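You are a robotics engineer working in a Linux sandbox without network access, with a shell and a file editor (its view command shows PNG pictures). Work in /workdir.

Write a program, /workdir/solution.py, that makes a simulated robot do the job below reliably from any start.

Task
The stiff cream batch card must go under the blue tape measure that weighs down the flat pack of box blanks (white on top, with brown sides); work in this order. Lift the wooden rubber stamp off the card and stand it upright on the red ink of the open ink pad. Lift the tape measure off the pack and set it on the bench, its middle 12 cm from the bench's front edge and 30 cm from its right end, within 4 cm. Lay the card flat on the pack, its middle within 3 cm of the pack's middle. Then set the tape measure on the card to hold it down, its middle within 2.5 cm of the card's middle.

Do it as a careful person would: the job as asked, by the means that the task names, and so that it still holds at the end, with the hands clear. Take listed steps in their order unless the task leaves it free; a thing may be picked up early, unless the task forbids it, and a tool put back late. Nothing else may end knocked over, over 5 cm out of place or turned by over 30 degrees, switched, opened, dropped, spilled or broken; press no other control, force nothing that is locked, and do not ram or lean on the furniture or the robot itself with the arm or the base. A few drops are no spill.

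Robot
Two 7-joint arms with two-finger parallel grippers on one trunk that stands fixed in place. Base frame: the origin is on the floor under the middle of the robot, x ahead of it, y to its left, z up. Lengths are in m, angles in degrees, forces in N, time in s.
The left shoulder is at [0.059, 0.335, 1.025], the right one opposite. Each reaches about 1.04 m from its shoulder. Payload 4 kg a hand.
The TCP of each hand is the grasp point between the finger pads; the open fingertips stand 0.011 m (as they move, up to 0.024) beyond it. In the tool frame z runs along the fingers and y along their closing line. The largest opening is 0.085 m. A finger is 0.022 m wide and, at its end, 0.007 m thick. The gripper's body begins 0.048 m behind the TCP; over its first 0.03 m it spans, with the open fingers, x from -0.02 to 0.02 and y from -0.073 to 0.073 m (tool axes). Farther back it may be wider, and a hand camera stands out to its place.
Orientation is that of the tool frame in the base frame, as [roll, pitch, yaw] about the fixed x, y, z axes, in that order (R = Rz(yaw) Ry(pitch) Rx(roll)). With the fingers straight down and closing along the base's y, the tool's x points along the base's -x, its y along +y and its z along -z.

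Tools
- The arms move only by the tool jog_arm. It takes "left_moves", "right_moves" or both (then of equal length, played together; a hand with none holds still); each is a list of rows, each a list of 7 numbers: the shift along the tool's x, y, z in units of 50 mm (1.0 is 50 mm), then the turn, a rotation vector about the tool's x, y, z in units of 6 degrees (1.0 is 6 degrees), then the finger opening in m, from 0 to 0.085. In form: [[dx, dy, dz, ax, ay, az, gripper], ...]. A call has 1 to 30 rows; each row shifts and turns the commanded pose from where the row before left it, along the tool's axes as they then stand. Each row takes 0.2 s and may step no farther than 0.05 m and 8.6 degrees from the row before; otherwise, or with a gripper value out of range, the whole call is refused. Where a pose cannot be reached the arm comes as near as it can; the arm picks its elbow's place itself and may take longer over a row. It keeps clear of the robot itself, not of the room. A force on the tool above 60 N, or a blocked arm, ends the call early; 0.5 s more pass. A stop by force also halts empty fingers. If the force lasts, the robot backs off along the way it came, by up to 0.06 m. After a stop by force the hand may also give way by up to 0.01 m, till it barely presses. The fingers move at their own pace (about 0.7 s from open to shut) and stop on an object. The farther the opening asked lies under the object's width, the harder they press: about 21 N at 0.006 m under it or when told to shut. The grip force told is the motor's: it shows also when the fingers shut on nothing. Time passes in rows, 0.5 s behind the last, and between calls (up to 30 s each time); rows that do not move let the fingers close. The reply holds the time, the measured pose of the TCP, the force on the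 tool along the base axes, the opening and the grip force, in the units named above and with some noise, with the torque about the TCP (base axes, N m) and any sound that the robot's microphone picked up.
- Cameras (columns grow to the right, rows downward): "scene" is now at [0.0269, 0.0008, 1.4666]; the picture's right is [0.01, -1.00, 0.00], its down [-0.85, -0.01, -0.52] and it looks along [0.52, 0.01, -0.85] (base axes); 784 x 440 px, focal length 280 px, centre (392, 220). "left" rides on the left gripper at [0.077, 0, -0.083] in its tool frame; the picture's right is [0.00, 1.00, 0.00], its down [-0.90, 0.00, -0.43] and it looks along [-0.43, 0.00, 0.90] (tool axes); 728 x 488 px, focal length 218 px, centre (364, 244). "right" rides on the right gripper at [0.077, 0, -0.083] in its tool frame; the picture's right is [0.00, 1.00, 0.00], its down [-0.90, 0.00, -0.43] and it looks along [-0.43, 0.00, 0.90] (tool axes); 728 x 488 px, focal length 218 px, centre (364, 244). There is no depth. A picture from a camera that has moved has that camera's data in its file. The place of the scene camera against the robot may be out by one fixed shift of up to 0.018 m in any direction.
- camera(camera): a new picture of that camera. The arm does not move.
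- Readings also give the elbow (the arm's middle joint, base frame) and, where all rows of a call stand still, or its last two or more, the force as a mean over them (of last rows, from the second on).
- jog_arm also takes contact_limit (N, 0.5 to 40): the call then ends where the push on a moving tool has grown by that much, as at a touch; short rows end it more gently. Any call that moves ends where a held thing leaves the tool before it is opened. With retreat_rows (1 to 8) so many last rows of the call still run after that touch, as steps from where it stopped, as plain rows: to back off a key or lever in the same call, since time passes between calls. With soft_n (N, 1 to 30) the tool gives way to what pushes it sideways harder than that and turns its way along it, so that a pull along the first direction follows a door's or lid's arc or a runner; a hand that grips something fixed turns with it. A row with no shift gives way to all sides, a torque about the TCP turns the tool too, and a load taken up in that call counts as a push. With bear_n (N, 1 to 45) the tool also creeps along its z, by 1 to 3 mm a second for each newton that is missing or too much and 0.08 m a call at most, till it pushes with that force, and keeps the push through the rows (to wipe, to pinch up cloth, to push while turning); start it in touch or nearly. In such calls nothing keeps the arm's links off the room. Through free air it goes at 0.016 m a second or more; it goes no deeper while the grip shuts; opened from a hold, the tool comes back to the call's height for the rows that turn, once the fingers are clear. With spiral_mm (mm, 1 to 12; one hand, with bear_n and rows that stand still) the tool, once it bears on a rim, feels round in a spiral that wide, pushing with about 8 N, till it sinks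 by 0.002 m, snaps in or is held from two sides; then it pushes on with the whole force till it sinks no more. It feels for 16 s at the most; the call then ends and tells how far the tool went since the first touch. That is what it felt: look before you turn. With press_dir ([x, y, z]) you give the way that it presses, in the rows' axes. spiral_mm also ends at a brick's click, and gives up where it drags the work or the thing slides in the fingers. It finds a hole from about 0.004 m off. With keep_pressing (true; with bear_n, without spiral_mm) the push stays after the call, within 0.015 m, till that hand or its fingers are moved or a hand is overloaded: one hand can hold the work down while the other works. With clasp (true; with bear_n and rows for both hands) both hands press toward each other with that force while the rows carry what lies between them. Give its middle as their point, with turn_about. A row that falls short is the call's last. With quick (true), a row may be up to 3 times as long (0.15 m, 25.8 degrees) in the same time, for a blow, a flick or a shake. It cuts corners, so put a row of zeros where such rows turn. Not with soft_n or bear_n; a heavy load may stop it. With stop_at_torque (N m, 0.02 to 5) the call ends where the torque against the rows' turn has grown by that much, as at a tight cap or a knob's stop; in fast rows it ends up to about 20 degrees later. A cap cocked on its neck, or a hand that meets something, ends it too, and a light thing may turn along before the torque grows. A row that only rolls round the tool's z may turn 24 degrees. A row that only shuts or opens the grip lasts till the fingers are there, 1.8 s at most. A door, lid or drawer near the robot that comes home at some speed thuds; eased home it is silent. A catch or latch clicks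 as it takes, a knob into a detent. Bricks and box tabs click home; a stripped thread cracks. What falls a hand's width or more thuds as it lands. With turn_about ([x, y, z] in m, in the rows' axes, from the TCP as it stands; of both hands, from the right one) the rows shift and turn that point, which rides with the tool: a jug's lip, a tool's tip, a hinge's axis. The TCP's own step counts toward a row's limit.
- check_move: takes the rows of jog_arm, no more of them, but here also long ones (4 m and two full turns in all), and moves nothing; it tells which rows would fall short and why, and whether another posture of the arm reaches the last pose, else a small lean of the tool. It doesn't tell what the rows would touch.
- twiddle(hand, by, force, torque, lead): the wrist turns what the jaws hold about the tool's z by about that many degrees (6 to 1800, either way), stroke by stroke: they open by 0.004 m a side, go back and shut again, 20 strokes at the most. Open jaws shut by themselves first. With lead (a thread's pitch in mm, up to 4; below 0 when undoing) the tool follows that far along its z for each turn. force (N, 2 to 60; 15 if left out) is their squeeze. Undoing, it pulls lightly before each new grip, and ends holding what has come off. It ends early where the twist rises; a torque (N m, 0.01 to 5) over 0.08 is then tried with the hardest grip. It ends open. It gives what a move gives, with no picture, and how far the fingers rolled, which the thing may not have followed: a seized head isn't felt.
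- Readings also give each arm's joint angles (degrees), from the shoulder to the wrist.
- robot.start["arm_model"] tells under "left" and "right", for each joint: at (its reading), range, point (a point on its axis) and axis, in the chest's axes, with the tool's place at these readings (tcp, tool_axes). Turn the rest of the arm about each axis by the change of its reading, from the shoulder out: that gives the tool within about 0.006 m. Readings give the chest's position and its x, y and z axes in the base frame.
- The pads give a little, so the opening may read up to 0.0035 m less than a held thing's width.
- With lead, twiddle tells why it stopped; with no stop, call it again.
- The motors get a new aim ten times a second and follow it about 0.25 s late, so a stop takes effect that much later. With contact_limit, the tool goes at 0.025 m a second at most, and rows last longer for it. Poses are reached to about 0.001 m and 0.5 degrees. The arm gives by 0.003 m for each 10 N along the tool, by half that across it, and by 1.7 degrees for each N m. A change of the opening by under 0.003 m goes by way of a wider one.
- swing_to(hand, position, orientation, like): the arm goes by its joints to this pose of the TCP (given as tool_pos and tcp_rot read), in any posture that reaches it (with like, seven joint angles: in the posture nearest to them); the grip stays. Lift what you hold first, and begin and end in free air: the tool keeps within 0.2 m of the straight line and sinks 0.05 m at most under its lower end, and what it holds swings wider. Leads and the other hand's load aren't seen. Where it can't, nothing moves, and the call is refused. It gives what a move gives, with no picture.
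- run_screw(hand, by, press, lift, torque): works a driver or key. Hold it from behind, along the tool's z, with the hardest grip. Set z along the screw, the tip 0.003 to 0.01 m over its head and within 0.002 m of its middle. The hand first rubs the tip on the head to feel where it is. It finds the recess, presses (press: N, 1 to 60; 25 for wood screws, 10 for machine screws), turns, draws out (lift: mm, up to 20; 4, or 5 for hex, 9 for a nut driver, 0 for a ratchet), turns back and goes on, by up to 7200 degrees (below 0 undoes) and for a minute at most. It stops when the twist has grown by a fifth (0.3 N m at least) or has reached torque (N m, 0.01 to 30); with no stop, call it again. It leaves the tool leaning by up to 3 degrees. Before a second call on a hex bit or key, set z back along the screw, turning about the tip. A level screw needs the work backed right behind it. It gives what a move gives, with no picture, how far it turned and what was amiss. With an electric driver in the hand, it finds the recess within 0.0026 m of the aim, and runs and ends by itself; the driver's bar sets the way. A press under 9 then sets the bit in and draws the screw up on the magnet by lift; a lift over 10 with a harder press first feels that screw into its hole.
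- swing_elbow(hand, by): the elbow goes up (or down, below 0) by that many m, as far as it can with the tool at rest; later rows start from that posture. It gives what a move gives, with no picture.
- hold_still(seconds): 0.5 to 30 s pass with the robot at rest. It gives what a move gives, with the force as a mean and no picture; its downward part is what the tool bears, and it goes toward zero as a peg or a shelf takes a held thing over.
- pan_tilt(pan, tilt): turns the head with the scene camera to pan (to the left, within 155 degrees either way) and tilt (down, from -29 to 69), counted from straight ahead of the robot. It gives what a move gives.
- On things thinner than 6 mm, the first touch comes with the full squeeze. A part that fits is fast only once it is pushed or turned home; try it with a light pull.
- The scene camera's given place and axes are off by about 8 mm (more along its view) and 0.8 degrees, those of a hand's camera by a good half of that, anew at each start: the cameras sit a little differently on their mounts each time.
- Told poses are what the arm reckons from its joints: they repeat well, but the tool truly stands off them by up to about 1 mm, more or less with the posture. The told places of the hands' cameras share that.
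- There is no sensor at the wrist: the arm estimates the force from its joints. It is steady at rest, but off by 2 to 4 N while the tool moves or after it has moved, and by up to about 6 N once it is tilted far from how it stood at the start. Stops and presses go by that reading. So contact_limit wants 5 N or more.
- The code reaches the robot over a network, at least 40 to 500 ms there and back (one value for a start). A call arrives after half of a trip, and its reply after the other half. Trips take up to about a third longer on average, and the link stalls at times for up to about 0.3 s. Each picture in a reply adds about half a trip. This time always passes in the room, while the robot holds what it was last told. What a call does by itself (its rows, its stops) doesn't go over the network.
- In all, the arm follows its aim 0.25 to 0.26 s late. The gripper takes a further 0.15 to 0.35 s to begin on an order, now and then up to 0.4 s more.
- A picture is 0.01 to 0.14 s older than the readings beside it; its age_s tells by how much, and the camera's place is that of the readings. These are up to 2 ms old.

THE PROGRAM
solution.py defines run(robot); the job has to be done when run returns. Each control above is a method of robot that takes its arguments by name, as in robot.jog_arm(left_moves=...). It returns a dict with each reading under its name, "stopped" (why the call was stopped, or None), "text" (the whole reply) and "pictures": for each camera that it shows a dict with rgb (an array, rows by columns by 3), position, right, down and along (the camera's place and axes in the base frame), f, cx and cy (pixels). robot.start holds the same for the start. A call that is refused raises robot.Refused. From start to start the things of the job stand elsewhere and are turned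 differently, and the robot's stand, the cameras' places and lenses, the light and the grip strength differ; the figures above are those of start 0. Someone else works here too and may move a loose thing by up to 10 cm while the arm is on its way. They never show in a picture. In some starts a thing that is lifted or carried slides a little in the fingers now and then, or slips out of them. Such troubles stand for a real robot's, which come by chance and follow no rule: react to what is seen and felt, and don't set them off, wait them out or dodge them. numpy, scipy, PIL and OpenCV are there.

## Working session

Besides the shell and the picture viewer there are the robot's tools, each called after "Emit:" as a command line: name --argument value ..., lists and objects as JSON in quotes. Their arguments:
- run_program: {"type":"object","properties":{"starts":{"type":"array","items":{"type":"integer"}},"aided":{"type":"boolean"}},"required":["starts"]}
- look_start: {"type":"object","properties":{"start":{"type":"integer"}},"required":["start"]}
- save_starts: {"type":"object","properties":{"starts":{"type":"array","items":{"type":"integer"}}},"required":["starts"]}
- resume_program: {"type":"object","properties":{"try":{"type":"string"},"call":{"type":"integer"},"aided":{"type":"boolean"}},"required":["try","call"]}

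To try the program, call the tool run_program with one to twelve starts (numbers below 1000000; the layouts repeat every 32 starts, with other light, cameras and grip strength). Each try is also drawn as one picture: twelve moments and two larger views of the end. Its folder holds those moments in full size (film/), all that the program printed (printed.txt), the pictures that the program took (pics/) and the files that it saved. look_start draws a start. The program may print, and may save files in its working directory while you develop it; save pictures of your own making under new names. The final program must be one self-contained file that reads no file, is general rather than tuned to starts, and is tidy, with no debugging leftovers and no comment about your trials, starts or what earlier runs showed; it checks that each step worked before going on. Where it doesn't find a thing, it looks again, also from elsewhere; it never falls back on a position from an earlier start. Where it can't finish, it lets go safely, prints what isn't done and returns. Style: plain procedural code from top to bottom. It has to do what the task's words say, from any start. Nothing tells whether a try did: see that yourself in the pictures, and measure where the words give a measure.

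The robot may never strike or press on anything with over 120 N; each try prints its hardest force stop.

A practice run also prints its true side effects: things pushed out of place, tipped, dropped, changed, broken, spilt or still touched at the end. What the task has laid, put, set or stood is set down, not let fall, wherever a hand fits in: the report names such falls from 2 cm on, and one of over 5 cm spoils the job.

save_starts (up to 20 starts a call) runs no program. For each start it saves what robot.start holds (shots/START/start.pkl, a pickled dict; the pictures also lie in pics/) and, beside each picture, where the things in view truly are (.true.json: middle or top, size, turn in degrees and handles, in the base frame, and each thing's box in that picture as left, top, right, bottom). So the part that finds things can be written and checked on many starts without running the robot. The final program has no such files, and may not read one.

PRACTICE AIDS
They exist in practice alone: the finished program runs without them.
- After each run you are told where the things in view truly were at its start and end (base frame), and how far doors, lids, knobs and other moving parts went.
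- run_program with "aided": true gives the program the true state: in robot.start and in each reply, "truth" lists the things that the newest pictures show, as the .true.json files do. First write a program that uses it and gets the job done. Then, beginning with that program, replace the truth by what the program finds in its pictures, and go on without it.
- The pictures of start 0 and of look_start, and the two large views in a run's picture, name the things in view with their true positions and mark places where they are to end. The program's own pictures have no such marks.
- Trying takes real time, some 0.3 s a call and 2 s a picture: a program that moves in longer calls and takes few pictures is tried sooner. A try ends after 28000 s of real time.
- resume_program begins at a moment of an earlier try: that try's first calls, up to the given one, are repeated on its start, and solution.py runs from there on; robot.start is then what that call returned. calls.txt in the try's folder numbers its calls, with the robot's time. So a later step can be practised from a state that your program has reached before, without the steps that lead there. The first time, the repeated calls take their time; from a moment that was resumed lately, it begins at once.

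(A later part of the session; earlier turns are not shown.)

Emit:
run_program --starts '[709,721,723,704,728,741,706,716,718,726,733,735]' --aided false

```text
start 709: the program ran to its end; ended at 348 s after 211 calls; force stops 0; side effects: none; picture: runs/050_start709/film.png
truly, at the start (base frame, m): rubber stamp middle [0.59, -0.03, 0.82], turned -90.0 degrees; pad top [0.733, -0.012, 0.794], turned -104.0 degrees; tape measure middle [0.65, 0.21, 0.853], turned -90.0 degrees; checking bench top top [0.64, 0.3, 0.78], turned -90.0 degrees; batch card middle [0.59, -0.03, 0.78], turned -90.0 degrees; pack of box blanks middle [0.65, 0.25, 0.8], turned 0.0 degrees; sample box flap middle [0.817, 0.13, 0.876], turned to -0.0 degrees (shut 0.0, open 150.0); empty bulb box flap middle [0.863, 0.21, 0.901], turned to 125.0 degrees (shut 0.0, open 150.0); empty bulb box middle [0.82, 0.21, 0.828], turned -90.0 degrees; empty bulb box flap middle [0.863, 0.29, 0.901], turned to 125.0 degrees (shut 0.0, open 150.0); empty bulb box middle [0.82, 0.29, 0.828], turned -90.0 degrees; sample box middle [0.82, 0.13, 0.828], turned -90.0 degrees; ink pad middle [0.768, -0.021, 0.788], turned -104.0 degrees
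truly, at the end (base frame, m): rubber stamp middle [0.735, -0.013, 0.833], turned -104.0 degrees; pad top [0.733, -0.012, 0.794], turned -104.0 degrees; tape measure middle [0.649, 0.232, 0.854], turned -59.0 degrees; checking bench top top [0.64, 0.3, 0.78], turned -90.0 degrees; batch card middle [0.649, 0.234, 0.82], turned -89.0 degrees; pack of box blanks middle [0.65, 0.25, 0.8], turned 0.0 degrees; light bulb middle [0.819, 0.477, 0.83], turned -70.0 degrees; light bulb middle [0.819, 0.539, 0.83], turned -90.0 degrees
truly, parts that move: sample box flap turns from 0 (shut) to 150 (open) degrees: -0 at the start, -0 to -0 on the way, -0 at the end; empty bulb box flap turns from 0 (shut) to 150 (open) degrees: 125 at the start, 125 to 125 on the way, 125 at the end; empty bulb box flap turns from 0 (shut) to 150 (open) degrees: 125 at the start, 125 to 125 on the way, 125 at the end; empty bulb box flap turns from 0 (shut) to 150 (open) degrees: 125 at the start, 125 to 125 on the way, 125 at the end; print button slides from 0 (shut) to 4 (open) mm: -0 at the start, -0 to -0 on the way, -0 at the end; voltage dial turns from 0 (shut) to 120 (open) degrees: 60 at the start, 60 to 60 on the way, 60 at the end
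Done.

start 721: the program ran to its end; ended at 365 s after 215 calls; force stops 0; side effects: none; picture: runs/050_start721/film.png
truly, at the start (base frame, m): rubber stamp middle [0.59, -0.08, 0.82], turned -90.0 degrees; pad top [0.748, -0.058, 0.794], turned -163.0 degrees; tape measure middle [0.65, 0.16, 0.853], turned -90.0 degrees; checking bench top top [0.64, 0.25, 0.78], turned -90.0 degrees; batch card middle [0.59, -0.08, 0.78], turned -90.0 degrees; pack of box blanks middle [0.65, 0.2, 0.8], turned 0.0 degrees; sample box flap middle [0.817, 0.08, 0.876], turned to -0.0 degrees (shut 0.0, open 150.0); empty bulb box middle [0.82, 0.16, 0.828], turned -90.0 degrees; sample box middle [0.82, 0.08, 0.828], turned -90.0 degrees; empty bulb box flap middle [0.863, 0.16, 0.901], turned to 125.0 degrees (shut 0.0, open 150.0)
truly, at the end (base frame, m): rubber stamp middle [0.748, -0.055, 0.833], turned -158.0 degrees; pad top [0.748, -0.058, 0.794], turned -163.0 degrees; tape measure middle [0.654, 0.186, 0.854], turned -120.0 degrees; checking bench top top [0.64, 0.25, 0.78], turned -90.0 degrees; batch card middle [0.651, 0.184, 0.82], turned -90.0 degrees; pack of box blanks middle [0.65, 0.2, 0.8], turned 0.0 degrees; light bulb middle [0.819, 0.427, 0.83], turned -70.0 degrees; light bulb middle [0.819, 0.489, 0.83], turned -90.0 degrees; light bulb middle [0.819, 0.551, 0.83], turned -110.0 degrees
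truly, parts that move: sample box flap turns from 0 (shut) to 150 (open) degrees: -0 at the start, -0 to -0 on the way, -0 at the end; empty bulb box flap turns from 0 (shut) to 150 (open) degrees: 125 at the start, 125 to 125 on the way, 125 at the end; empty bulb box flap turns from 0 (shut) to 150 (open) degrees: 125 at the start, 125 to 125 on the way, 125 at the end; empty bulb box flap turns from 0 (shut) to 150 (open) degrees: 125 at the start, 125 to 125 on the way, 125 at the end; print button slides from 0 (shut) to 4 (open) mm: -0 at the start, -0 to -0 on the way, -0 at the end; printer lid turns from 0 (shut) to 100 (open) degrees: -0 at the start, -0 to -0 on the way, -0 at the end; voltage dial turns from 0 (shut) to 120 (open) degrees: 60 at the start, 60 to 60 on the way, 60 at the end
Done.

start 723: the program ran to its end; ended at 396 s after 215 calls; force stops 0; side effects: none; picture: runs/050_start723/film.png
truly, at the start (base frame, m): rubber stamp middle [0.64, 0.02, 0.82], turned -90.0 degrees; pad top [0.798, -0.006, 0.794], turned -168.0 degrees; tape measure middle [0.7, 0.26, 0.853], turned -90.0 degrees; batch card middle [0.64, 0.02, 0.78], turned -90.0 degrees; pack of box blanks middle [0.7, 0.3, 0.8], turned 0.0 degrees; sample box flap middle [0.867, 0.18, 0.876], turned to -0.0 degrees (shut 0.0, open 150.0)
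truly, at the end (base frame, m): rubber stamp middle [0.798, -0.005, 0.833], turned -166.0 degrees; pad top [0.798, -0.006, 0.794], turned -168.0 degrees; tape measure middle [0.698, 0.284, 0.854], turned -60.0 degrees; checking bench top top [0.69, 0.35, 0.78], turned -90.0 degrees; batch card middle [0.697, 0.285, 0.82], turned -90.0 degrees; pack of box blanks middle [0.7, 0.3, 0.8], turned 0.0 degrees
truly, parts that move: sample box flap turns from 0 (shut) to 150 (open) degrees: -0 at the start, -0 to -0 on the way, -0 at the end; empty bulb box flap turns from 0 (shut) to 150 (open) degrees: 125 at the start, 125 to 125 on the way, 125 at the end; empty bulb box flap turns from 0 (shut) to 150 (open) degrees: 125 at the start, 125 to 125 on the way, 125 at the end; empty bulb box flap turns from 0 (shut) to 150 (open) degrees: 125 at the start, 125 to 125 on the way, 125 at the end; print button slides from 0 (shut) to 4 (open) mm: -0 at the start, -0 to -0 on the way, -0 at the end; printer lid turns from 0 (shut) to 100 (open) degrees: -0 at the start, -0 to -0 on the way, -0 at the end; voltage dial turns from 0 (shut) to 120 (open) degrees: 60 at the start, 60 to 60 on the way, 60 at the end
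Done.

start 704: the program ran to its end; ended at 403 s after 240 calls; force stops 0; side effects: none; picture: runs/050_start704/film.png
truly, at the start (base frame, m): rubber stamp middle [0.64, -0.03, 0.82], turned -90.0 degrees; pad top [0.755, -0.159, 0.794], turned 7.0 degrees; tape measure middle [0.7, 0.21, 0.853], turned -90.0 degrees; batch card middle [0.64, -0.03, 0.78], turned -90.0 degrees; pack of box blanks middle [0.7, 0.25, 0.8], turned 0.0 degrees; ink pad middle [0.751, -0.123, 0.788], turned 7.0 degrees
truly, at the end (base frame, m): rubber stamp middle [0.754, -0.158, 0.833], turned -173.0 degrees; pad top [0.755, -0.159, 0.794], turned 7.0 degrees; tape measure middle [0.7, 0.228, 0.854], turned -60.0 degrees; checking bench top top [0.69, 0.3, 0.78], turned -90.0 degrees; batch card middle [0.699, 0.234, 0.82], turned -91.0 degrees; pack of box blanks middle [0.7, 0.25, 0.8], turned 0.0 degrees
truly, parts that move: sample box flap turns from 0 (shut) to 150 (open) degrees: -0 at the start, -0 to -0 on the way, -0 at the end; empty bulb box flap turns from 0 (shut) to 150 (open) degrees: 125 at the start, 125 to 125 on the way, 125 at the end; empty bulb box flap turns from 0 (shut) to 150 (open) degrees: 125 at the start, 125 to 125 on the way, 125 at the end; empty bulb box flap turns from 0 (shut) to 150 (open) degrees: 125 at the start, 125 to 125 on the way, 125 at the end; voltage dial turns from 0 (shut) to 120 (open) degrees: 60 at the start, 60 to 60 on the way, 60 at the end; print button slides from 0 (shut) to 4 (open) mm: -0 at the start, -0 to -0 on the way, -0 at the end
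Done.

start 728: the program ran to its end; ended at 377 s after 237 calls; force stops 0; side effects: none; picture: runs/050_start728/film.png
truly, at the start (base frame, m): rubber stamp middle [0.59, 0.02, 0.82], turned -90.0 degrees; pad top [0.779, -0.003, 0.794], turned 170.0 degrees; tape measure middle [0.65, 0.26, 0.853], turned -90.0 degrees; checking bench top top [0.64, 0.35, 0.78], turned -90.0 degrees; batch card middle [0.59, 0.02, 0.78], turned -90.0 degrees; pack of box blanks middle [0.65, 0.3, 0.8], turned 0.0 degrees; sample box flap middle [0.817, 0.18, 0.876], turned to -0.0 degrees (shut 0.0, open 150.0); empty bulb box middle [0.82, 0.26, 0.828], turned -90.0 degrees; empty bulb box middle [0.82, 0.34, 0.828], turned -90.0 degrees; empty bulb box flap middle [0.863, 0.26, 0.901], turned to 125.0 degrees (shut 0.0, open 150.0); empty bulb box flap middle [0.863, 0.34, 0.901], turned to 125.0 degrees (shut 0.0, open 150.0); sample box middle [0.82, 0.18, 0.828], turned -90.0 degrees
truly, at the end (base frame, m): rubber stamp middle [0.78, -0.006, 0.833], turned -11.0 degrees; pad top [0.779, -0.003, 0.794], turned 170.0 degrees; tape measure middle [0.652, 0.283, 0.854], turned -62.0 degrees; checking bench top top [0.64, 0.35, 0.78], turned -90.0 degrees; batch card middle [0.652, 0.284, 0.82], turned -90.0 degrees; pack of box blanks middle [0.65, 0.3, 0.8], turned 0.0 degrees; light bulb middle [0.819, 0.527, 0.83], turned -70.0 degrees; empty bulb box flap middle [0.863, 0.34, 0.901], turned to 125.0 degrees (shut 0.0, open 150.0); empty bulb box middle [0.82, 0.34, 0.828], turned -90.0 degrees
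truly, parts that move: sample box flap turns from 0 (shut) to 150 (open) degrees: -0 at the start, -0 to -0 on the way, -0 at the end; empty bulb box flap turns from 0 (shut) to 150 (open) degrees: 125 at the start, 125 to 125 on the way, 125 at the end; empty bulb box flap turns from 0 (shut) to 150 (open) degrees: 125 at the start, 125 to 125 on the way, 125 at the end; empty bulb box flap turns from 0 (shut) to 150 (open) degrees: 125 at the start, 125 to 125 on the way, 125 at the end; print button slides from 0 (shut) to 4 (open) mm: -0 at the start, -0 to -0 on the way, -0 at the end; printer lid turns from 0 (shut) to 100 (open) degrees: -0 at the start, -0 to -0 on the way, -0 at the end; voltage dial turns from 0 (shut) to 120 (open) degrees: 60 at the start, 60 to 60 on the way, 60 at the end; tester's switch turns from 0 (shut) to 90 (open) degrees: 0 at the start, 0 to 0 on the way, 0 at the end
Done.

start 741: the program ran to its end; ended at 333 s after 200 calls; force stops 0; side effects: none; picture: runs/050_start741/film.png
truly, at the start (base frame, m): rubber stamp middle [0.59, -0.03, 0.82], turned -90.0 degrees; pad top [0.733, -0.012, 0.794], turned -104.0 degrees; tape measure middle [0.65, 0.21, 0.853], turned -90.0 degrees; checking bench top top [0.64, 0.3, 0.78], turned -90.0 degrees; batch card middle [0.59, -0.03, 0.78], turned -90.0 degrees; pack of box blanks middle [0.65, 0.25, 0.8], turned 0.0 degrees; ink pad middle [0.768, -0.021, 0.788], turned -104.0 degrees
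truly, at the end (base frame, m): rubber stamp middle [0.731, -0.011, 0.833], turned -103.0 degrees; pad top [0.733, -0.012, 0.794], turned -104.0 degrees; tape measure middle [0.64, 0.247, 0.854], turned -60.0 degrees; checking bench top top [0.64, 0.3, 0.78], turned -90.0 degrees; batch card middle [0.639, 0.247, 0.82], turned -90.0 degrees; pack of box blanks middle [0.65, 0.25, 0.8], turned 0.0 degrees; light bulb middle [0.819, 0.477, 0.83], turned -70.0 degrees; light bulb middle [0.819, 0.539, 0.83], turned -90.0 degrees
truly, parts that move: sample box flap turns from 0 (shut) to 150 (open) degrees: -0 at the start, -0 to -0 on the way, -0 at the end; empty bulb box flap turns from 0 (shut) to 150 (open) degrees: 125 at the start, 125 to 125 on the way, 125 at the end; empty bulb box flap turns from 0 (shut) to 150 (open) degrees: 125 at the start, 125 to 125 on the way, 125 at the end; empty bulb box flap turns from 0 (shut) to 150 (open) degrees: 125 at the start, 125 to 125 on the way, 125 at the end; print button slides from 0 (shut) to 4 (open) mm: -0 at the start, -0 to -0 on the way, -0 at the end; voltage dial turns from 0 (shut) to 120 (open) degrees: 60 at the start, 60 to 60 on the way, 60 at the end
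Done.

start 706: the program ran to its end; ended at 392 s after 214 calls; force stops 0; side effects: none; picture: runs/050_start706/film.png
truly, at the start (base frame, m): rubber stamp middle [0.59, 0.02, 0.82], turned -90.0 degrees; pad top [0.856, -0.149, 0.794], turned -71.0 degrees; tape measure middle [0.65, 0.26, 0.853], turned -90.0 degrees; checking bench top top [0.64, 0.35, 0.78], turned -90.0 degrees; batch card middle [0.59, 0.02, 0.78], turned -90.0 degrees; pack of box blanks middle [0.65, 0.3, 0.8], turned 0.0 degrees; sample box flap middle [0.817, 0.18, 0.876], turned to -0.0 degrees (shut 0.0, open 150.0); sample box middle [0.82, 0.18, 0.828], turned -90.0 degrees; empty bulb box middle [0.82, 0.26, 0.828], turned -90.0 degrees; empty bulb box flap middle [0.863, 0.26, 0.901], turned to 125.0 degrees (shut 0.0, open 150.0); empty bulb box middle [0.82, 0.34, 0.828], turned -90.0 degrees; empty bulb box flap middle [0.863, 0.34, 0.901], turned to 125.0 degrees (shut 0.0, open 150.0)
truly, at the end (base frame, m): rubber stamp middle [0.856, -0.149, 0.833], turned -68.0 degrees; pad top [0.856, -0.149, 0.794], turned -71.0 degrees; tape measure middle [0.649, 0.284, 0.854], turned -60.0 degrees; checking bench top top [0.64, 0.35, 0.78], turned -90.0 degrees; batch card middle [0.65, 0.286, 0.82], turned -90.0 degrees; pack of box blanks middle [0.65, 0.3, 0.8], turned 0.0 degrees; light bulb middle [0.819, 0.527, 0.83], turned -70.0 degrees; empty bulb box flap middle [0.863, 0.34, 0.901], turned to 125.0 degrees (shut 0.0, open 150.0); empty bulb box middle [0.82, 0.34, 0.828], turned -90.0 degrees
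truly, parts that move: sample box flap turns from 0 (shut) to 150 (open) degrees: -0 at the start, -0 to -0 on the way, -0 at the end; empty bulb box flap turns from 0 (shut) to 150 (open) degrees: 125 at the start, 125 to 125 on the way, 125 at the end; empty bulb box flap turns from 0 (shut) to 150 (open) degrees: 125 at the start, 125 to 125 on the way, 125 at the end; empty bulb box flap turns from 0 (shut) to 150 (open) degrees: 125 at the start, 125 to 125 on the way, 125 at the end; print button slides from 0 (shut) to 4 (open) mm: -0 at the start, -0 to -0 on the way, -0 at the end; voltage dial turns from 0 (shut) to 120 (open) degrees: 60 at the start, 60 to 60 on the way, 60 at the end
Done.

start 716: the program ran to its end; ended at 363 s after 202 calls; force stops 0; side effects: none; picture: runs/050_start716/film.png
truly, at the start (base frame, m): rubber stamp middle [0.59, -0.08, 0.82], turned -90.0 degrees; pad top [0.824, -0.222, 0.794], turned -95.0 degrees; tape measure middle [0.65, 0.16, 0.853], turned -90.0 degrees; checking bench top top [0.64, 0.25, 0.78], turned -90.0 degrees; batch card middle [0.59, -0.08, 0.78], turned -90.0 degrees; pack of box blanks middle [0.65, 0.2, 0.8], turned 0.0 degrees
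truly, at the end (base frame, m): rubber stamp middle [0.824, -0.223, 0.833], turned -94.0 degrees; pad top [0.824, -0.222, 0.794], turned -95.0 degrees; tape measure middle [0.653, 0.187, 0.854], turned -121.0 degrees; checking bench top top [0.64, 0.25, 0.78], turned -90.0 degrees; batch card middle [0.651, 0.185, 0.82], turned -90.0 degrees; pack of box blanks middle [0.65, 0.2, 0.8], turned 0.0 degrees; light bulb middle [0.819, 0.427, 0.83], turned -70.0 degrees; light bulb middle [0.819, 0.489, 0.83], turned -90.0 degrees; light bulb middle [0.819, 0.551, 0.83], turned -110.0 degrees
truly, parts that move: sample box flap turns from 0 (shut) to 150 (open) degrees: -0 at the start, -0 to -0 on the way, -0 at the end; empty bulb box flap turns from 0 (shut) to 150 (open) degrees: 125 at the start, 125 to 125 on the way, 125 at the end; empty bulb box flap turns from 0 (shut) to 150 (open) degrees: 125 at the start, 125 to 125 on the way, 125 at the end; spray bottle trigger turns from 0 (shut) to 20 (open) degrees: -0 at the start, -0 to -0 on the way, -0 at the end; empty bulb box flap turns from 0 (shut) to 150 (open) degrees: 125 at the start, 125 to 125 on the way, 125 at the end; print button slides from 0 (shut) to 4 (open) mm: -0 at the start, -0 to -0 on the way, -0 at the end; voltage dial turns from 0 (shut) to 120 (open) degrees: 60 at the start, 60 to 60 on the way, 60 at the end
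Done.

start 718: the program ran to its end; ended at 377 s after 207 calls; force stops 0; side effects: none; picture: runs/050_start718/film.png
truly, at the start (base frame, m): rubber stamp middle [0.59, 0.02, 0.82], turned -90.0 degrees; pad top [0.766, -0.007, 0.794], turned -29.0 degrees; tape measure middle [0.65, 0.26, 0.853], turned -90.0 degrees; checking bench top top [0.64, 0.35, 0.78], turned -90.0 degrees; batch card middle [0.59, 0.02, 0.78], turned -90.0 degrees; pack of box blanks middle [0.65, 0.3, 0.8], turned 0.0 degrees
truly, at the end (base frame, m): rubber stamp middle [0.765, -0.009, 0.833], turned -28.0 degrees; pad top [0.766, -0.007, 0.794], turned -29.0 degrees; tape measure middle [0.648, 0.284, 0.854], turned -60.0 degrees; checking bench top top [0.64, 0.35, 0.78], turned -90.0 degrees; batch card middle [0.649, 0.286, 0.82], turned -90.0 degrees; pack of box blanks middle [0.65, 0.3, 0.8], turned 0.0 degrees; light bulb middle [0.819, 0.527, 0.83], turned -70.0 degrees; empty bulb box flap middle [0.863, 0.34, 0.901], turned to 125.0 degrees (shut 0.0, open 150.0); empty bulb box middle [0.82, 0.34, 0.828], turned -90.0 degrees
truly, parts that move: sample box flap turns from 0 (shut) to 150 (open) degrees: -0 at the start, -0 to -0 on the way, -0 at the end; empty bulb box flap turns from 0 (shut) to 150 (open) degrees: 125 at the start, 125 to 125 on the way, 125 at the end; empty bulb box flap turns from 0 (shut) to 150 (open) degrees: 125 at the start, 125 to 125 on the way, 125 at the end; empty bulb box flap turns from 0 (shut) to 150 (open) degrees: 125 at the start, 125 to 125 on the way, 125 at the end; print button slides from 0 (shut) to 4 (open) mm: -0 at the start, -0 to -0 on the way, -0 at the end; voltage dial turns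 from 0 (shut) to 120 (open) degrees: 60 at the start, 60 to 60 on the way, 60 at the end
Done.

start 726: the program ran to its end; ended at 356 s after 217 calls; force stops 0; side effects: none; picture: runs/050_start726/film.png
truly, at the start (base frame, m): rubber stamp middle [0.64, 0.02, 0.82], turned -90.0 degrees; pad top [0.775, -0.058, 0.794], turned -146.0 degrees; tape measure middle [0.7, 0.26, 0.853], turned -90.0 degrees; batch card middle [0.64, 0.02, 0.78], turned -90.0 degrees; pack of box blanks middle [0.7, 0.3, 0.8], turned 0.0 degrees; ink pad middle [0.795, -0.088, 0.788], turned -146.0 degrees; sample box flap middle [0.867, 0.18, 0.876], turned to -0.0 degrees (shut 0.0, open 150.0)
truly, at the end (base frame, m): rubber stamp middle [0.777, -0.06, 0.833], turned -146.0 degrees; pad top [0.775, -0.058, 0.794], turned -146.0 degrees; tape measure middle [0.704, 0.283, 0.854], turned -30.0 degrees; checking bench top top [0.69, 0.35, 0.78], turned -90.0 degrees; batch card middle [0.703, 0.285, 0.82], turned -90.0 degrees; pack of box blanks middle [0.7, 0.3, 0.8], turned 0.0 degrees
truly, parts that move: sample box flap turns from 0 (shut) to 150 (open) degrees: -0 at the start, -0 to -0 on the way, -0 at the end; empty bulb box flap turns from 0 (shut) to 150 (open) degrees: 125 at the start, 125 to 125 on the way, 125 at the end; empty bulb box flap turns from 0 (shut) to 150 (open) degrees: 125 at the start, 125 to 125 on the way, 125 at the end; empty bulb box flap turns from 0 (shut) to 150 (open) degrees: 125 at the start, 125 to 125 on the way, 125 at the end; print button slides from 0 (shut) to 4 (open) mm: -0 at the start, -0 to -0 on the way, -0 at the end; voltage dial turns from 0 (shut) to 120 (open) degrees: 60 at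 the start, 60 to 60 on the way, 60 at the end; printer lid turns from 0 (shut) to 100 (open) degrees: -0 at the start, -0 to -0 on the way, -0 at the end
Done.

start 733: the program ran to its end; ended at 362 s after 216 calls; force stops 0; side effects: none; picture: runs/050_start733/film.png
truly, at the start (base frame, m): rubber stamp middle [0.59, -0.03, 0.82], turned -90.0 degrees; pad top [0.707, -0.148, 0.794], turned -88.0 degrees; tape measure middle [0.65, 0.21, 0.853], turned -90.0 degrees; checking bench top top [0.64, 0.3, 0.78], turned -90.0 degrees; batch card middle [0.59, -0.03, 0.78], turned -90.0 degrees; pack of box blanks middle [0.65, 0.25, 0.8], turned 0.0 degrees; sample box flap middle [0.817, 0.13, 0.876], turned to -0.0 degrees (shut 0.0, open 150.0); empty bulb box middle [0.82, 0.21, 0.828], turned -90.0 degrees; empty bulb box middle [0.82, 0.29, 0.828], turned -90.0 degrees; empty bulb box flap middle [0.863, 0.21, 0.901], turned to 125.0 degrees (shut 0.0, open 150.0); empty bulb box flap middle [0.863, 0.29, 0.901], turned to 125.0 degrees (shut 0.0, open 150.0); sample box middle [0.82, 0.13, 0.828], turned -90.0 degrees; ink pad middle [0.743, -0.147, 0.788], turned -88.0 degrees
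truly, at the end (base frame, m): rubber stamp middle [0.706, -0.148, 0.833], turned -88.0 degrees; pad top [0.707, -0.148, 0.794], turned -88.0 degrees; tape measure middle [0.65, 0.237, 0.854], turned -120.0 degrees; checking bench top top [0.64, 0.3, 0.78], turned -90.0 degrees; batch card middle [0.651, 0.233, 0.82], turned -91.0 degrees; pack of box blanks middle [0.65, 0.25, 0.8], turned 0.0 degrees; light bulb middle [0.819, 0.477, 0.83], turned -70.0 degrees; light bulb middle [0.819, 0.539, 0.83], turned -90.0 degrees
truly, parts that move: sample box flap turns from 0 (shut) to 150 (open) degrees: -0 at the start, -0 to -0 on the way, -0 at the end; empty bulb box flap turns from 0 (shut) to 150 (open) degrees: 125 at the start, 125 to 125 on the way, 125 at the end; empty bulb box flap turns from 0 (shut) to 150 (open) degrees: 125 at the start, 125 to 125 on the way, 125 at the end; empty bulb box flap turns from 0 (shut) to 150 (open) degrees: 125 at the start, 125 to 125 on the way, 125 at the end; print button slides from 0 (shut) to 4 (open) mm: -0 at the start, -0 to -0 on the way, -0 at the end; voltage dial turns from 0 (shut) to 120 (open) degrees: 60 at the start, 60 to 60 on the way, 60 at the end
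Done.

start 735: the program ran to its end; ended at 374 s after 213 calls; force stops 0; side effects: none; picture: runs/050_start735/film.png
truly, at the start (base frame, m): rubber stamp middle [0.64, -0.03, 0.82], turned -90.0 degrees; pad top [0.822, -0.17, 0.794], turned 21.0 degrees; tape measure middle [0.7, 0.21, 0.853], turned -90.0 degrees; checking bench top top [0.69, 0.3, 0.78], turned -90.0 degrees; batch card middle [0.64, -0.03, 0.78], turned -90.0 degrees; pack of box blanks middle [0.7, 0.25, 0.8], turned 0.0 degrees
truly, at the end (base frame, m): rubber stamp middle [0.823, -0.17, 0.833], turned -158.0 degrees; pad top [0.822, -0.17, 0.794], turned 21.0 degrees; tape measure middle [0.702, 0.234, 0.854], turned -31.0 degrees; checking bench top top [0.69, 0.3, 0.78], turned -90.0 degrees; batch card middle [0.7, 0.235, 0.82], turned -91.0 degrees; pack of box blanks middle [0.7, 0.25, 0.8], turned 0.0 degrees
truly, parts that move: sample box flap turns from 0 (shut) to 150 (open) degrees: -0 at the start, -0 to -0 on the way, -0 at the end; empty bulb box flap turns from 0 (shut) to 150 (open) degrees: 125 at the start, 125 to 125 on the way, 125 at the end; empty bulb box flap turns from 0 (shut) to 150 (open) degrees: 125 at the start, 125 to 125 on the way, 125 at the end; empty bulb box flap turns from 0 (shut) to 150 (open) degrees: 125 at the start, 125 to 125 on the way, 125 at the end; print button slides from 0 (shut) to 4 (open) mm: -0 at the start, -0 to -0 on the way, -0 at the end; voltage dial turns from 0 (shut) to 120 (open) degrees: 60 at the start, 60 to 60 on the way, 60 at the end
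Done.
```

```bash
cd /workdir && cmp solution.py final_v4.py && echo same && wc -l solution.py && for s in 704 728 709; do echo "=== $s"; ls runs/050_start$s; cat runs/050_start$s/printed.txt; done
```

```text
same
1488 solution.py
=== 704
calls.txt
film
film.png
pics
printed.txt
solution.py
Done.
=== 728
calls.txt
film
film.png
pics
printed.txt
solution.py
Done.
=== 709
calls.txt
film
film.png
pics
printed.txt
solution.py
Done.
```

View /workdir/runs/050_start704/film.png

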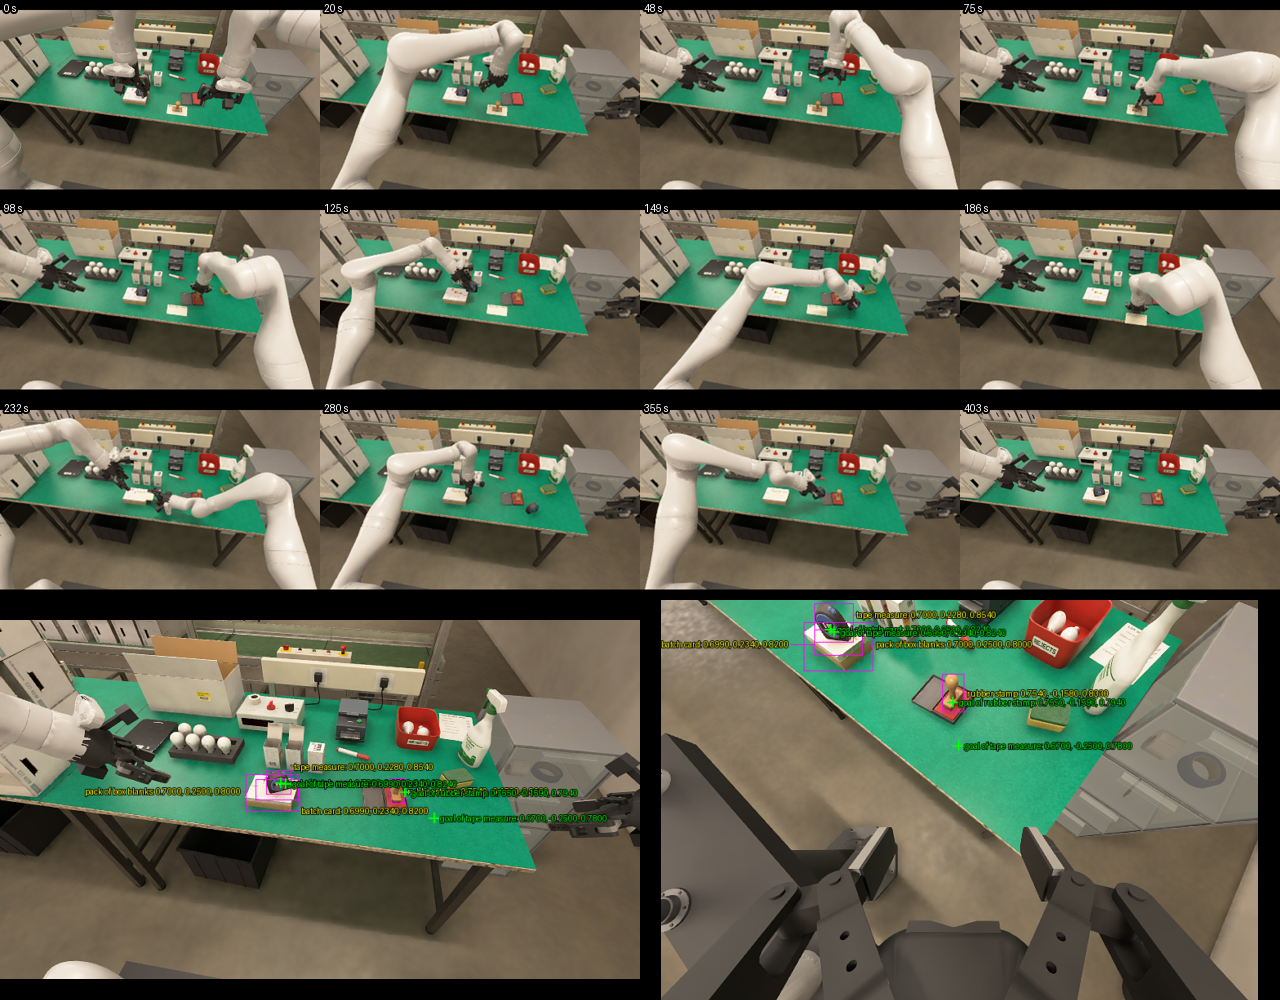

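View /workdir/runs/050_start728/film.png

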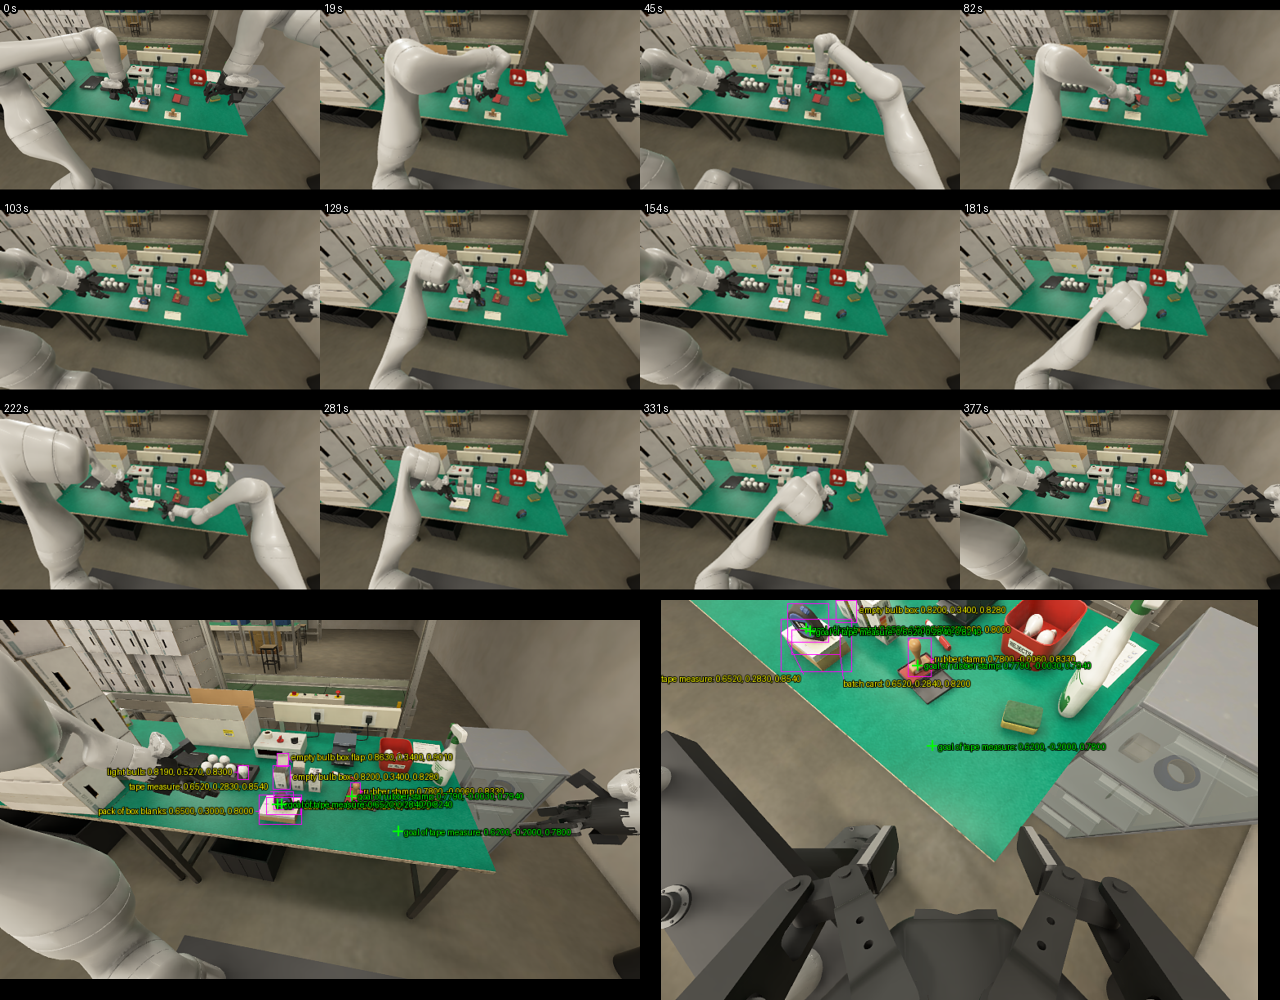

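```bash
cd /workdir && head -5 runs/050_start704/calls.txt | cut -c1-200; for s in 704 728 709 721; do echo "=== $s"; awk '{print $0}' runs/050_start$s/calls.txt | grep -oE "jog_arm|check_move|camera|swing_to|hold_still|swing_elbow|pan_tilt" | sort | uniq -c; done
```

```text
1 6.1 s jog_arm
2 12.2 s jog_arm
3 12.3 s camera
4 12.6 s camera
5 17.1 s jog_arm
=== 704
     95 camera
     10 check_move
    133 jog_arm
      2 swing_to
=== 728
     93 camera
     10 check_move
    132 jog_arm
      2 swing_to
=== 709
     87 camera
      9 check_move
    113 jog_arm
      2 swing_to
=== 721
     87 camera
      9 check_move
    117 jog_arm
      2 swing_to
```

```bash
cd /workdir && paste <(cut -c1-48 runs/050_start704/calls.txt | awk '{printf "%-50s\n",$0}') <(cut -c1-48 runs/050_start728/calls.txt| awk '{printf "%-50s\n",$0}') <(cut -c1-48 runs/050_start709/calls.txt) | sed -n 110,245p
```

```text
110 173.3 s jog_arm                               	110 166.0 s camera                                	110 169.1 s camera
111 173.4 s camera                                	111 166.1 s camera                                	111 171.8 s jog_arm
112 173.7 s camera                                	112 169.2 s jog_arm                               	112 173.2 s jog_arm
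113 176.9 s jog_arm                               	113 169.3 s camera                                	113 179.2 s jog_arm
114 177.0 s camera                                	114 169.4 s camera                                	114 180.2 s jog_arm
115 177.3 s camera                                	115 171.9 s jog_arm                               	115 181.0 s jog_arm
116 180.2 s jog_arm                               	116 173.3 s jog_arm                               	116 182.3 s jog_arm
117 181.5 s jog_arm                               	117 178.4 s jog_arm                               	117 184.9 s jog_arm
118 186.3 s jog_arm                               	118 179.6 s jog_arm                               	118 184.9 s camera
119 187.5 s jog_arm                               	119 180.3 s jog_arm                               	119 188.1 s jog_arm
120 188.4 s jog_arm                               	120 181.3 s jog_arm                               	120 197.2 s swing_to
121 189.4 s jog_arm                               	121 184.1 s jog_arm                               	121 199.2 s jog_arm
122 192.0 s jog_arm                               	122 184.8 s jog_arm                               	122 201.1 s jog_arm
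123 192.2 s camera                                	123 184.9 s camera                                	123 201.1 s camera
124 195.6 s jog_arm                               	124 188.1 s jog_arm                               	124 201.4 s camera
125 205.6 s swing_to                              	125 197.1 s swing_to                              	125 204.2 s jog_arm
126 208.7 s jog_arm                               	126 199.1 s jog_arm                               	126 204.2 s camera
127 210.6 s jog_arm                               	127 200.9 s jog_arm                               	127 204.5 s camera
128 210.7 s camera                                	128 201.0 s camera                                	128 207.3 s jog_arm
129 211.0 s camera                                	129 201.1 s camera                                	129 211.3 s jog_arm
130 213.7 s jog_arm                               	130 204.0 s jog_arm                               	130 211.4 s camera
131 213.9 s camera                                	131 204.1 s camera                                	131 214.8 s jog_arm
132 214.2 s camera                                	132 204.2 s camera                                	132 221.1 s jog_arm
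133 216.7 s jog_arm                               	133 206.5 s jog_arm                               	133 222.7 s jog_arm
134 221.4 s jog_arm                               	134 211.1 s jog_arm                               	134 225.5 s jog_arm
135 221.6 s camera                                	135 211.1 s camera                                	135 226.9 s jog_arm
136 225.6 s jog_arm                               	136 215.0 s jog_arm                               	136 236.7 s swing_to
137 231.8 s jog_arm                               	137 220.6 s jog_arm                               	137 239.1 s jog_arm
138 233.4 s jog_arm                               	138 222.3 s jog_arm                               	138 239.2 s camera
139 236.9 s jog_arm                               	139 225.7 s jog_arm                               	139 244.2 s jog_arm
140 238.3 s jog_arm                               	140 227.0 s jog_arm                               	140 244.3 s camera
141 248.7 s swing_to                              	141 236.8 s swing_to                              	141 248.0 s check_move
142 251.3 s jog_arm                               	142 239.3 s jog_arm                               	142 250.4 s jog_arm
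143 251.5 s camera                                	143 239.4 s camera                                	143 250.5 s camera
144 256.5 s jog_arm                               	144 244.3 s jog_arm                               	144 250.7 s camera
145 256.6 s camera                                	145 244.4 s camera                                	145 257.4 s jog_arm
146 260.6 s check_move                            	146 248.2 s check_move                            	146 257.5 s camera
147 263.8 s jog_arm                               	147 250.6 s jog_arm                               	147 257.8 s camera
148 263.9 s camera                                	148 250.6 s camera                                	148 263.1 s jog_arm
149 264.2 s camera                                	149 251.0 s camera                                	149 266.3 s jog_arm
150 271.1 s jog_arm                               	150 257.9 s jog_arm                               	150 267.1 s jog_arm
151 271.3 s camera                                	151 257.9 s camera                                	151 268.3 s jog_arm
152 271.5 s camera                                	152 258.0 s camera                                	152 271.9 s jog_arm
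153 276.8 s jog_arm                               	153 263.1 s jog_arm                               	153 272.0 s camera
154 280.0 s jog_arm                               	154 266.3 s jog_arm                               	154 277.1 s jog_arm
155 280.8 s jog_arm                               	155 267.1 s jog_arm                               	155 277.2 s camera
156 282.1 s jog_arm                               	156 268.4 s jog_arm                               	156 281.1 s check_move
157 285.7 s jog_arm                               	157 272.1 s jog_arm                               	157 285.5 s jog_arm
158 285.8 s camera                                	158 272.2 s camera                                	158 285.7 s camera
159 290.8 s jog_arm                               	159 277.0 s jog_arm                               	159 287.6 s jog_arm
160 290.9 s camera                                	160 277.1 s camera                                	160 287.8 s camera
161 294.7 s check_move                            	161 281.1 s check_move                            	161 288.0 s camera
162 299.0 s jog_arm                               	162 285.6 s jog_arm                               	162 291.1 s jog_arm
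163 299.8 s jog_arm                               	163 285.6 s camera                                	163 293.5 s jog_arm
164 299.9 s camera                                	164 287.5 s jog_arm                               	164 293.7 s check_move
165 302.1 s jog_arm                               	165 287.6 s camera                                	165 294.9 s jog_arm
166 302.2 s camera                                	166 287.7 s camera                                	166 295.0 s camera
167 302.5 s camera                                	167 290.6 s jog_arm                               	167 296.4 s jog_arm
168 305.5 s jog_arm                               	168 292.9 s jog_arm                               	168 296.5 s camera
169 307.9 s jog_arm                               	169 293.0 s check_move                            	169 297.8 s jog_arm
170 308.1 s check_move                            	170 294.2 s jog_arm                               	170 297.9 s camera
171 309.4 s jog_arm                               	171 294.2 s camera                                	171 299.2 s jog_arm
172 309.6 s camera                                	172 296.7 s jog_arm                               	172 299.4 s camera
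173 311.0 s jog_arm                               	173 299.8 s jog_arm                               	173 300.8 s jog_arm
174 313.2 s jog_arm                               	174 301.0 s jog_arm                               	174 300.9 s camera
175 314.6 s jog_arm                               	175 305.3 s jog_arm                               	175 302.3 s jog_arm
176 319.2 s jog_arm                               	176 308.0 s jog_arm                               	176 302.4 s camera
177 322.0 s jog_arm                               	177 308.0 s camera                                	177 303.7 s jog_arm
178 322.1 s camera                                	178 310.9 s jog_arm                               	178 303.8 s camera
179 324.9 s jog_arm                               	179 310.9 s camera                                	179 305.2 s jog_arm
180 325.1 s camera                                	180 313.3 s jog_arm                               	180 305.3 s camera
181 327.5 s jog_arm                               	181 313.4 s check_move                            	181 306.6 s jog_arm
182 327.6 s check_move                            	182 318.1 s jog_arm                               	182 306.8 s camera
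183 332.9 s jog_arm                               	183 318.1 s camera                                	183 308.1 s jog_arm
184 333.7 s jog_arm                               	184 320.0 s jog_arm                               	184 308.2 s camera
185 333.8 s camera                                	185 320.1 s camera                                	185 309.6 s jog_arm
186 335.8 s jog_arm                               	186 320.2 s camera                                	186 309.7 s camera
187 335.9 s camera                                	187 323.1 s jog_arm                               	187 311.2 s jog_arm
188 336.2 s camera                                	188 325.3 s jog_arm                               	188 311.3 s camera
189 339.2 s jog_arm                               	189 325.3 s check_move                            	189 312.6 s jog_arm
190 341.4 s jog_arm                               	190 326.5 s jog_arm                               	190 312.7 s camera
191 341.6 s check_move                            	191 326.6 s camera                                	191 314.1 s jog_arm
192 343.7 s jog_arm                               	192 327.9 s jog_arm                               	192 314.1 s camera
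193 343.8 s camera                                	193 328.0 s camera                                	193 315.5 s jog_arm
194 345.2 s jog_arm                               	194 329.2 s jog_arm                               	194 315.6 s camera
195 345.3 s camera                                	195 329.3 s camera                                	195 315.8 s camera
196 346.7 s jog_arm                               	196 330.6 s jog_arm                               	196 318.9 s jog_arm
197 346.8 s camera                                	197 330.6 s camera                                	197 319.0 s camera
198 348.3 s jog_arm                               	198 331.9 s jog_arm                               	198 320.4 s jog_arm
199 348.5 s camera                                	199 331.9 s camera                                	199 320.5 s camera
200 350.0 s jog_arm                               	200 333.2 s jog_arm                               	200 320.7 s camera
201 350.1 s camera                                	201 333.2 s camera                                	201 320.9 s camera
202 351.5 s jog_arm                               	202 334.5 s jog_arm                               	202 328.6 s jog_arm
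203 351.6 s camera                                	203 334.6 s camera                                	203 329.7 s jog_arm
204 353.1 s jog_arm                               	204 335.8 s jog_arm                               	204 331.9 s jog_arm
205 353.2 s camera                                	205 335.9 s camera                                	205 333.2 s jog_arm
206 354.6 s jog_arm                               	206 337.1 s jog_arm                               	206 336.0 s jog_arm
207 354.8 s camera                                	207 337.2 s camera                                	207 336.1 s camera
208 356.4 s jog_arm                               	208 338.4 s jog_arm                               	208 340.6 s jog_arm
209 356.5 s camera                                	209 338.5 s camera                                	209 344.3 s jog_arm
210 357.9 s jog_arm                               	210 339.9 s jog_arm                               	210 344.4 s camera
211 358.0 s camera                                	211 339.9 s camera                                	211 348.2 s jog_arm
212 359.4 s jog_arm                               	212 341.2 s jog_arm                               	
213 359.5 s camera                                	213 341.2 s camera                                	
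214 361.0 s jog_arm                               	214 342.5 s jog_arm                               	
215 361.1 s camera                                	215 342.5 s camera                                	
216 362.5 s jog_arm                               	216 343.8 s jog_arm                               	
217 362.7 s camera                                	217 343.9 s camera                                	
218 364.2 s jog_arm                               	218 344.9 s jog_arm                               	
219 364.3 s camera                                	219 345.0 s camera                                	
220 365.7 s jog_arm                               	220 345.1 s camera                                	
221 365.9 s camera                                	221 348.2 s jog_arm                               	
222 367.4 s jog_arm                               	222 348.2 s camera                                	
223 367.5 s camera                                	223 349.5 s jog_arm                               	
224 367.8 s camera                                	224 349.6 s camera                                	
225 371.4 s jog_arm                               	225 349.7 s camera                                	
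226 371.5 s camera                                	226 349.9 s camera                                	
227 372.9 s jog_arm                               	227 357.1 s jog_arm                               	
228 373.0 s camera                                	228 358.3 s jog_arm                               	
229 373.2 s camera                                	229 360.7 s jog_arm                               	
230 373.5 s camera                                	230 361.8 s jog_arm                               	
231 383.3 s jog_arm                               	231 364.6 s jog_arm                               	
232 384.6 s jog_arm                               	232 364.6 s camera                                	
233 386.9 s jog_arm                               	233 368.8 s jog_arm                               	
234 388.2 s jog_arm                               	234 372.6 s jog_arm                               	
235 391.8 s jog_arm                               	235 372.6 s camera                                	
236 392.0 s camera                                	236 376.3 s jog_arm                               	
237 396.6 s jog_arm                               	237 377.0 s jog_arm                               	
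238 399.6 s jog_arm                               		
239 399.7 s camera                                		
240 403.1 s jog_arm                               		
```

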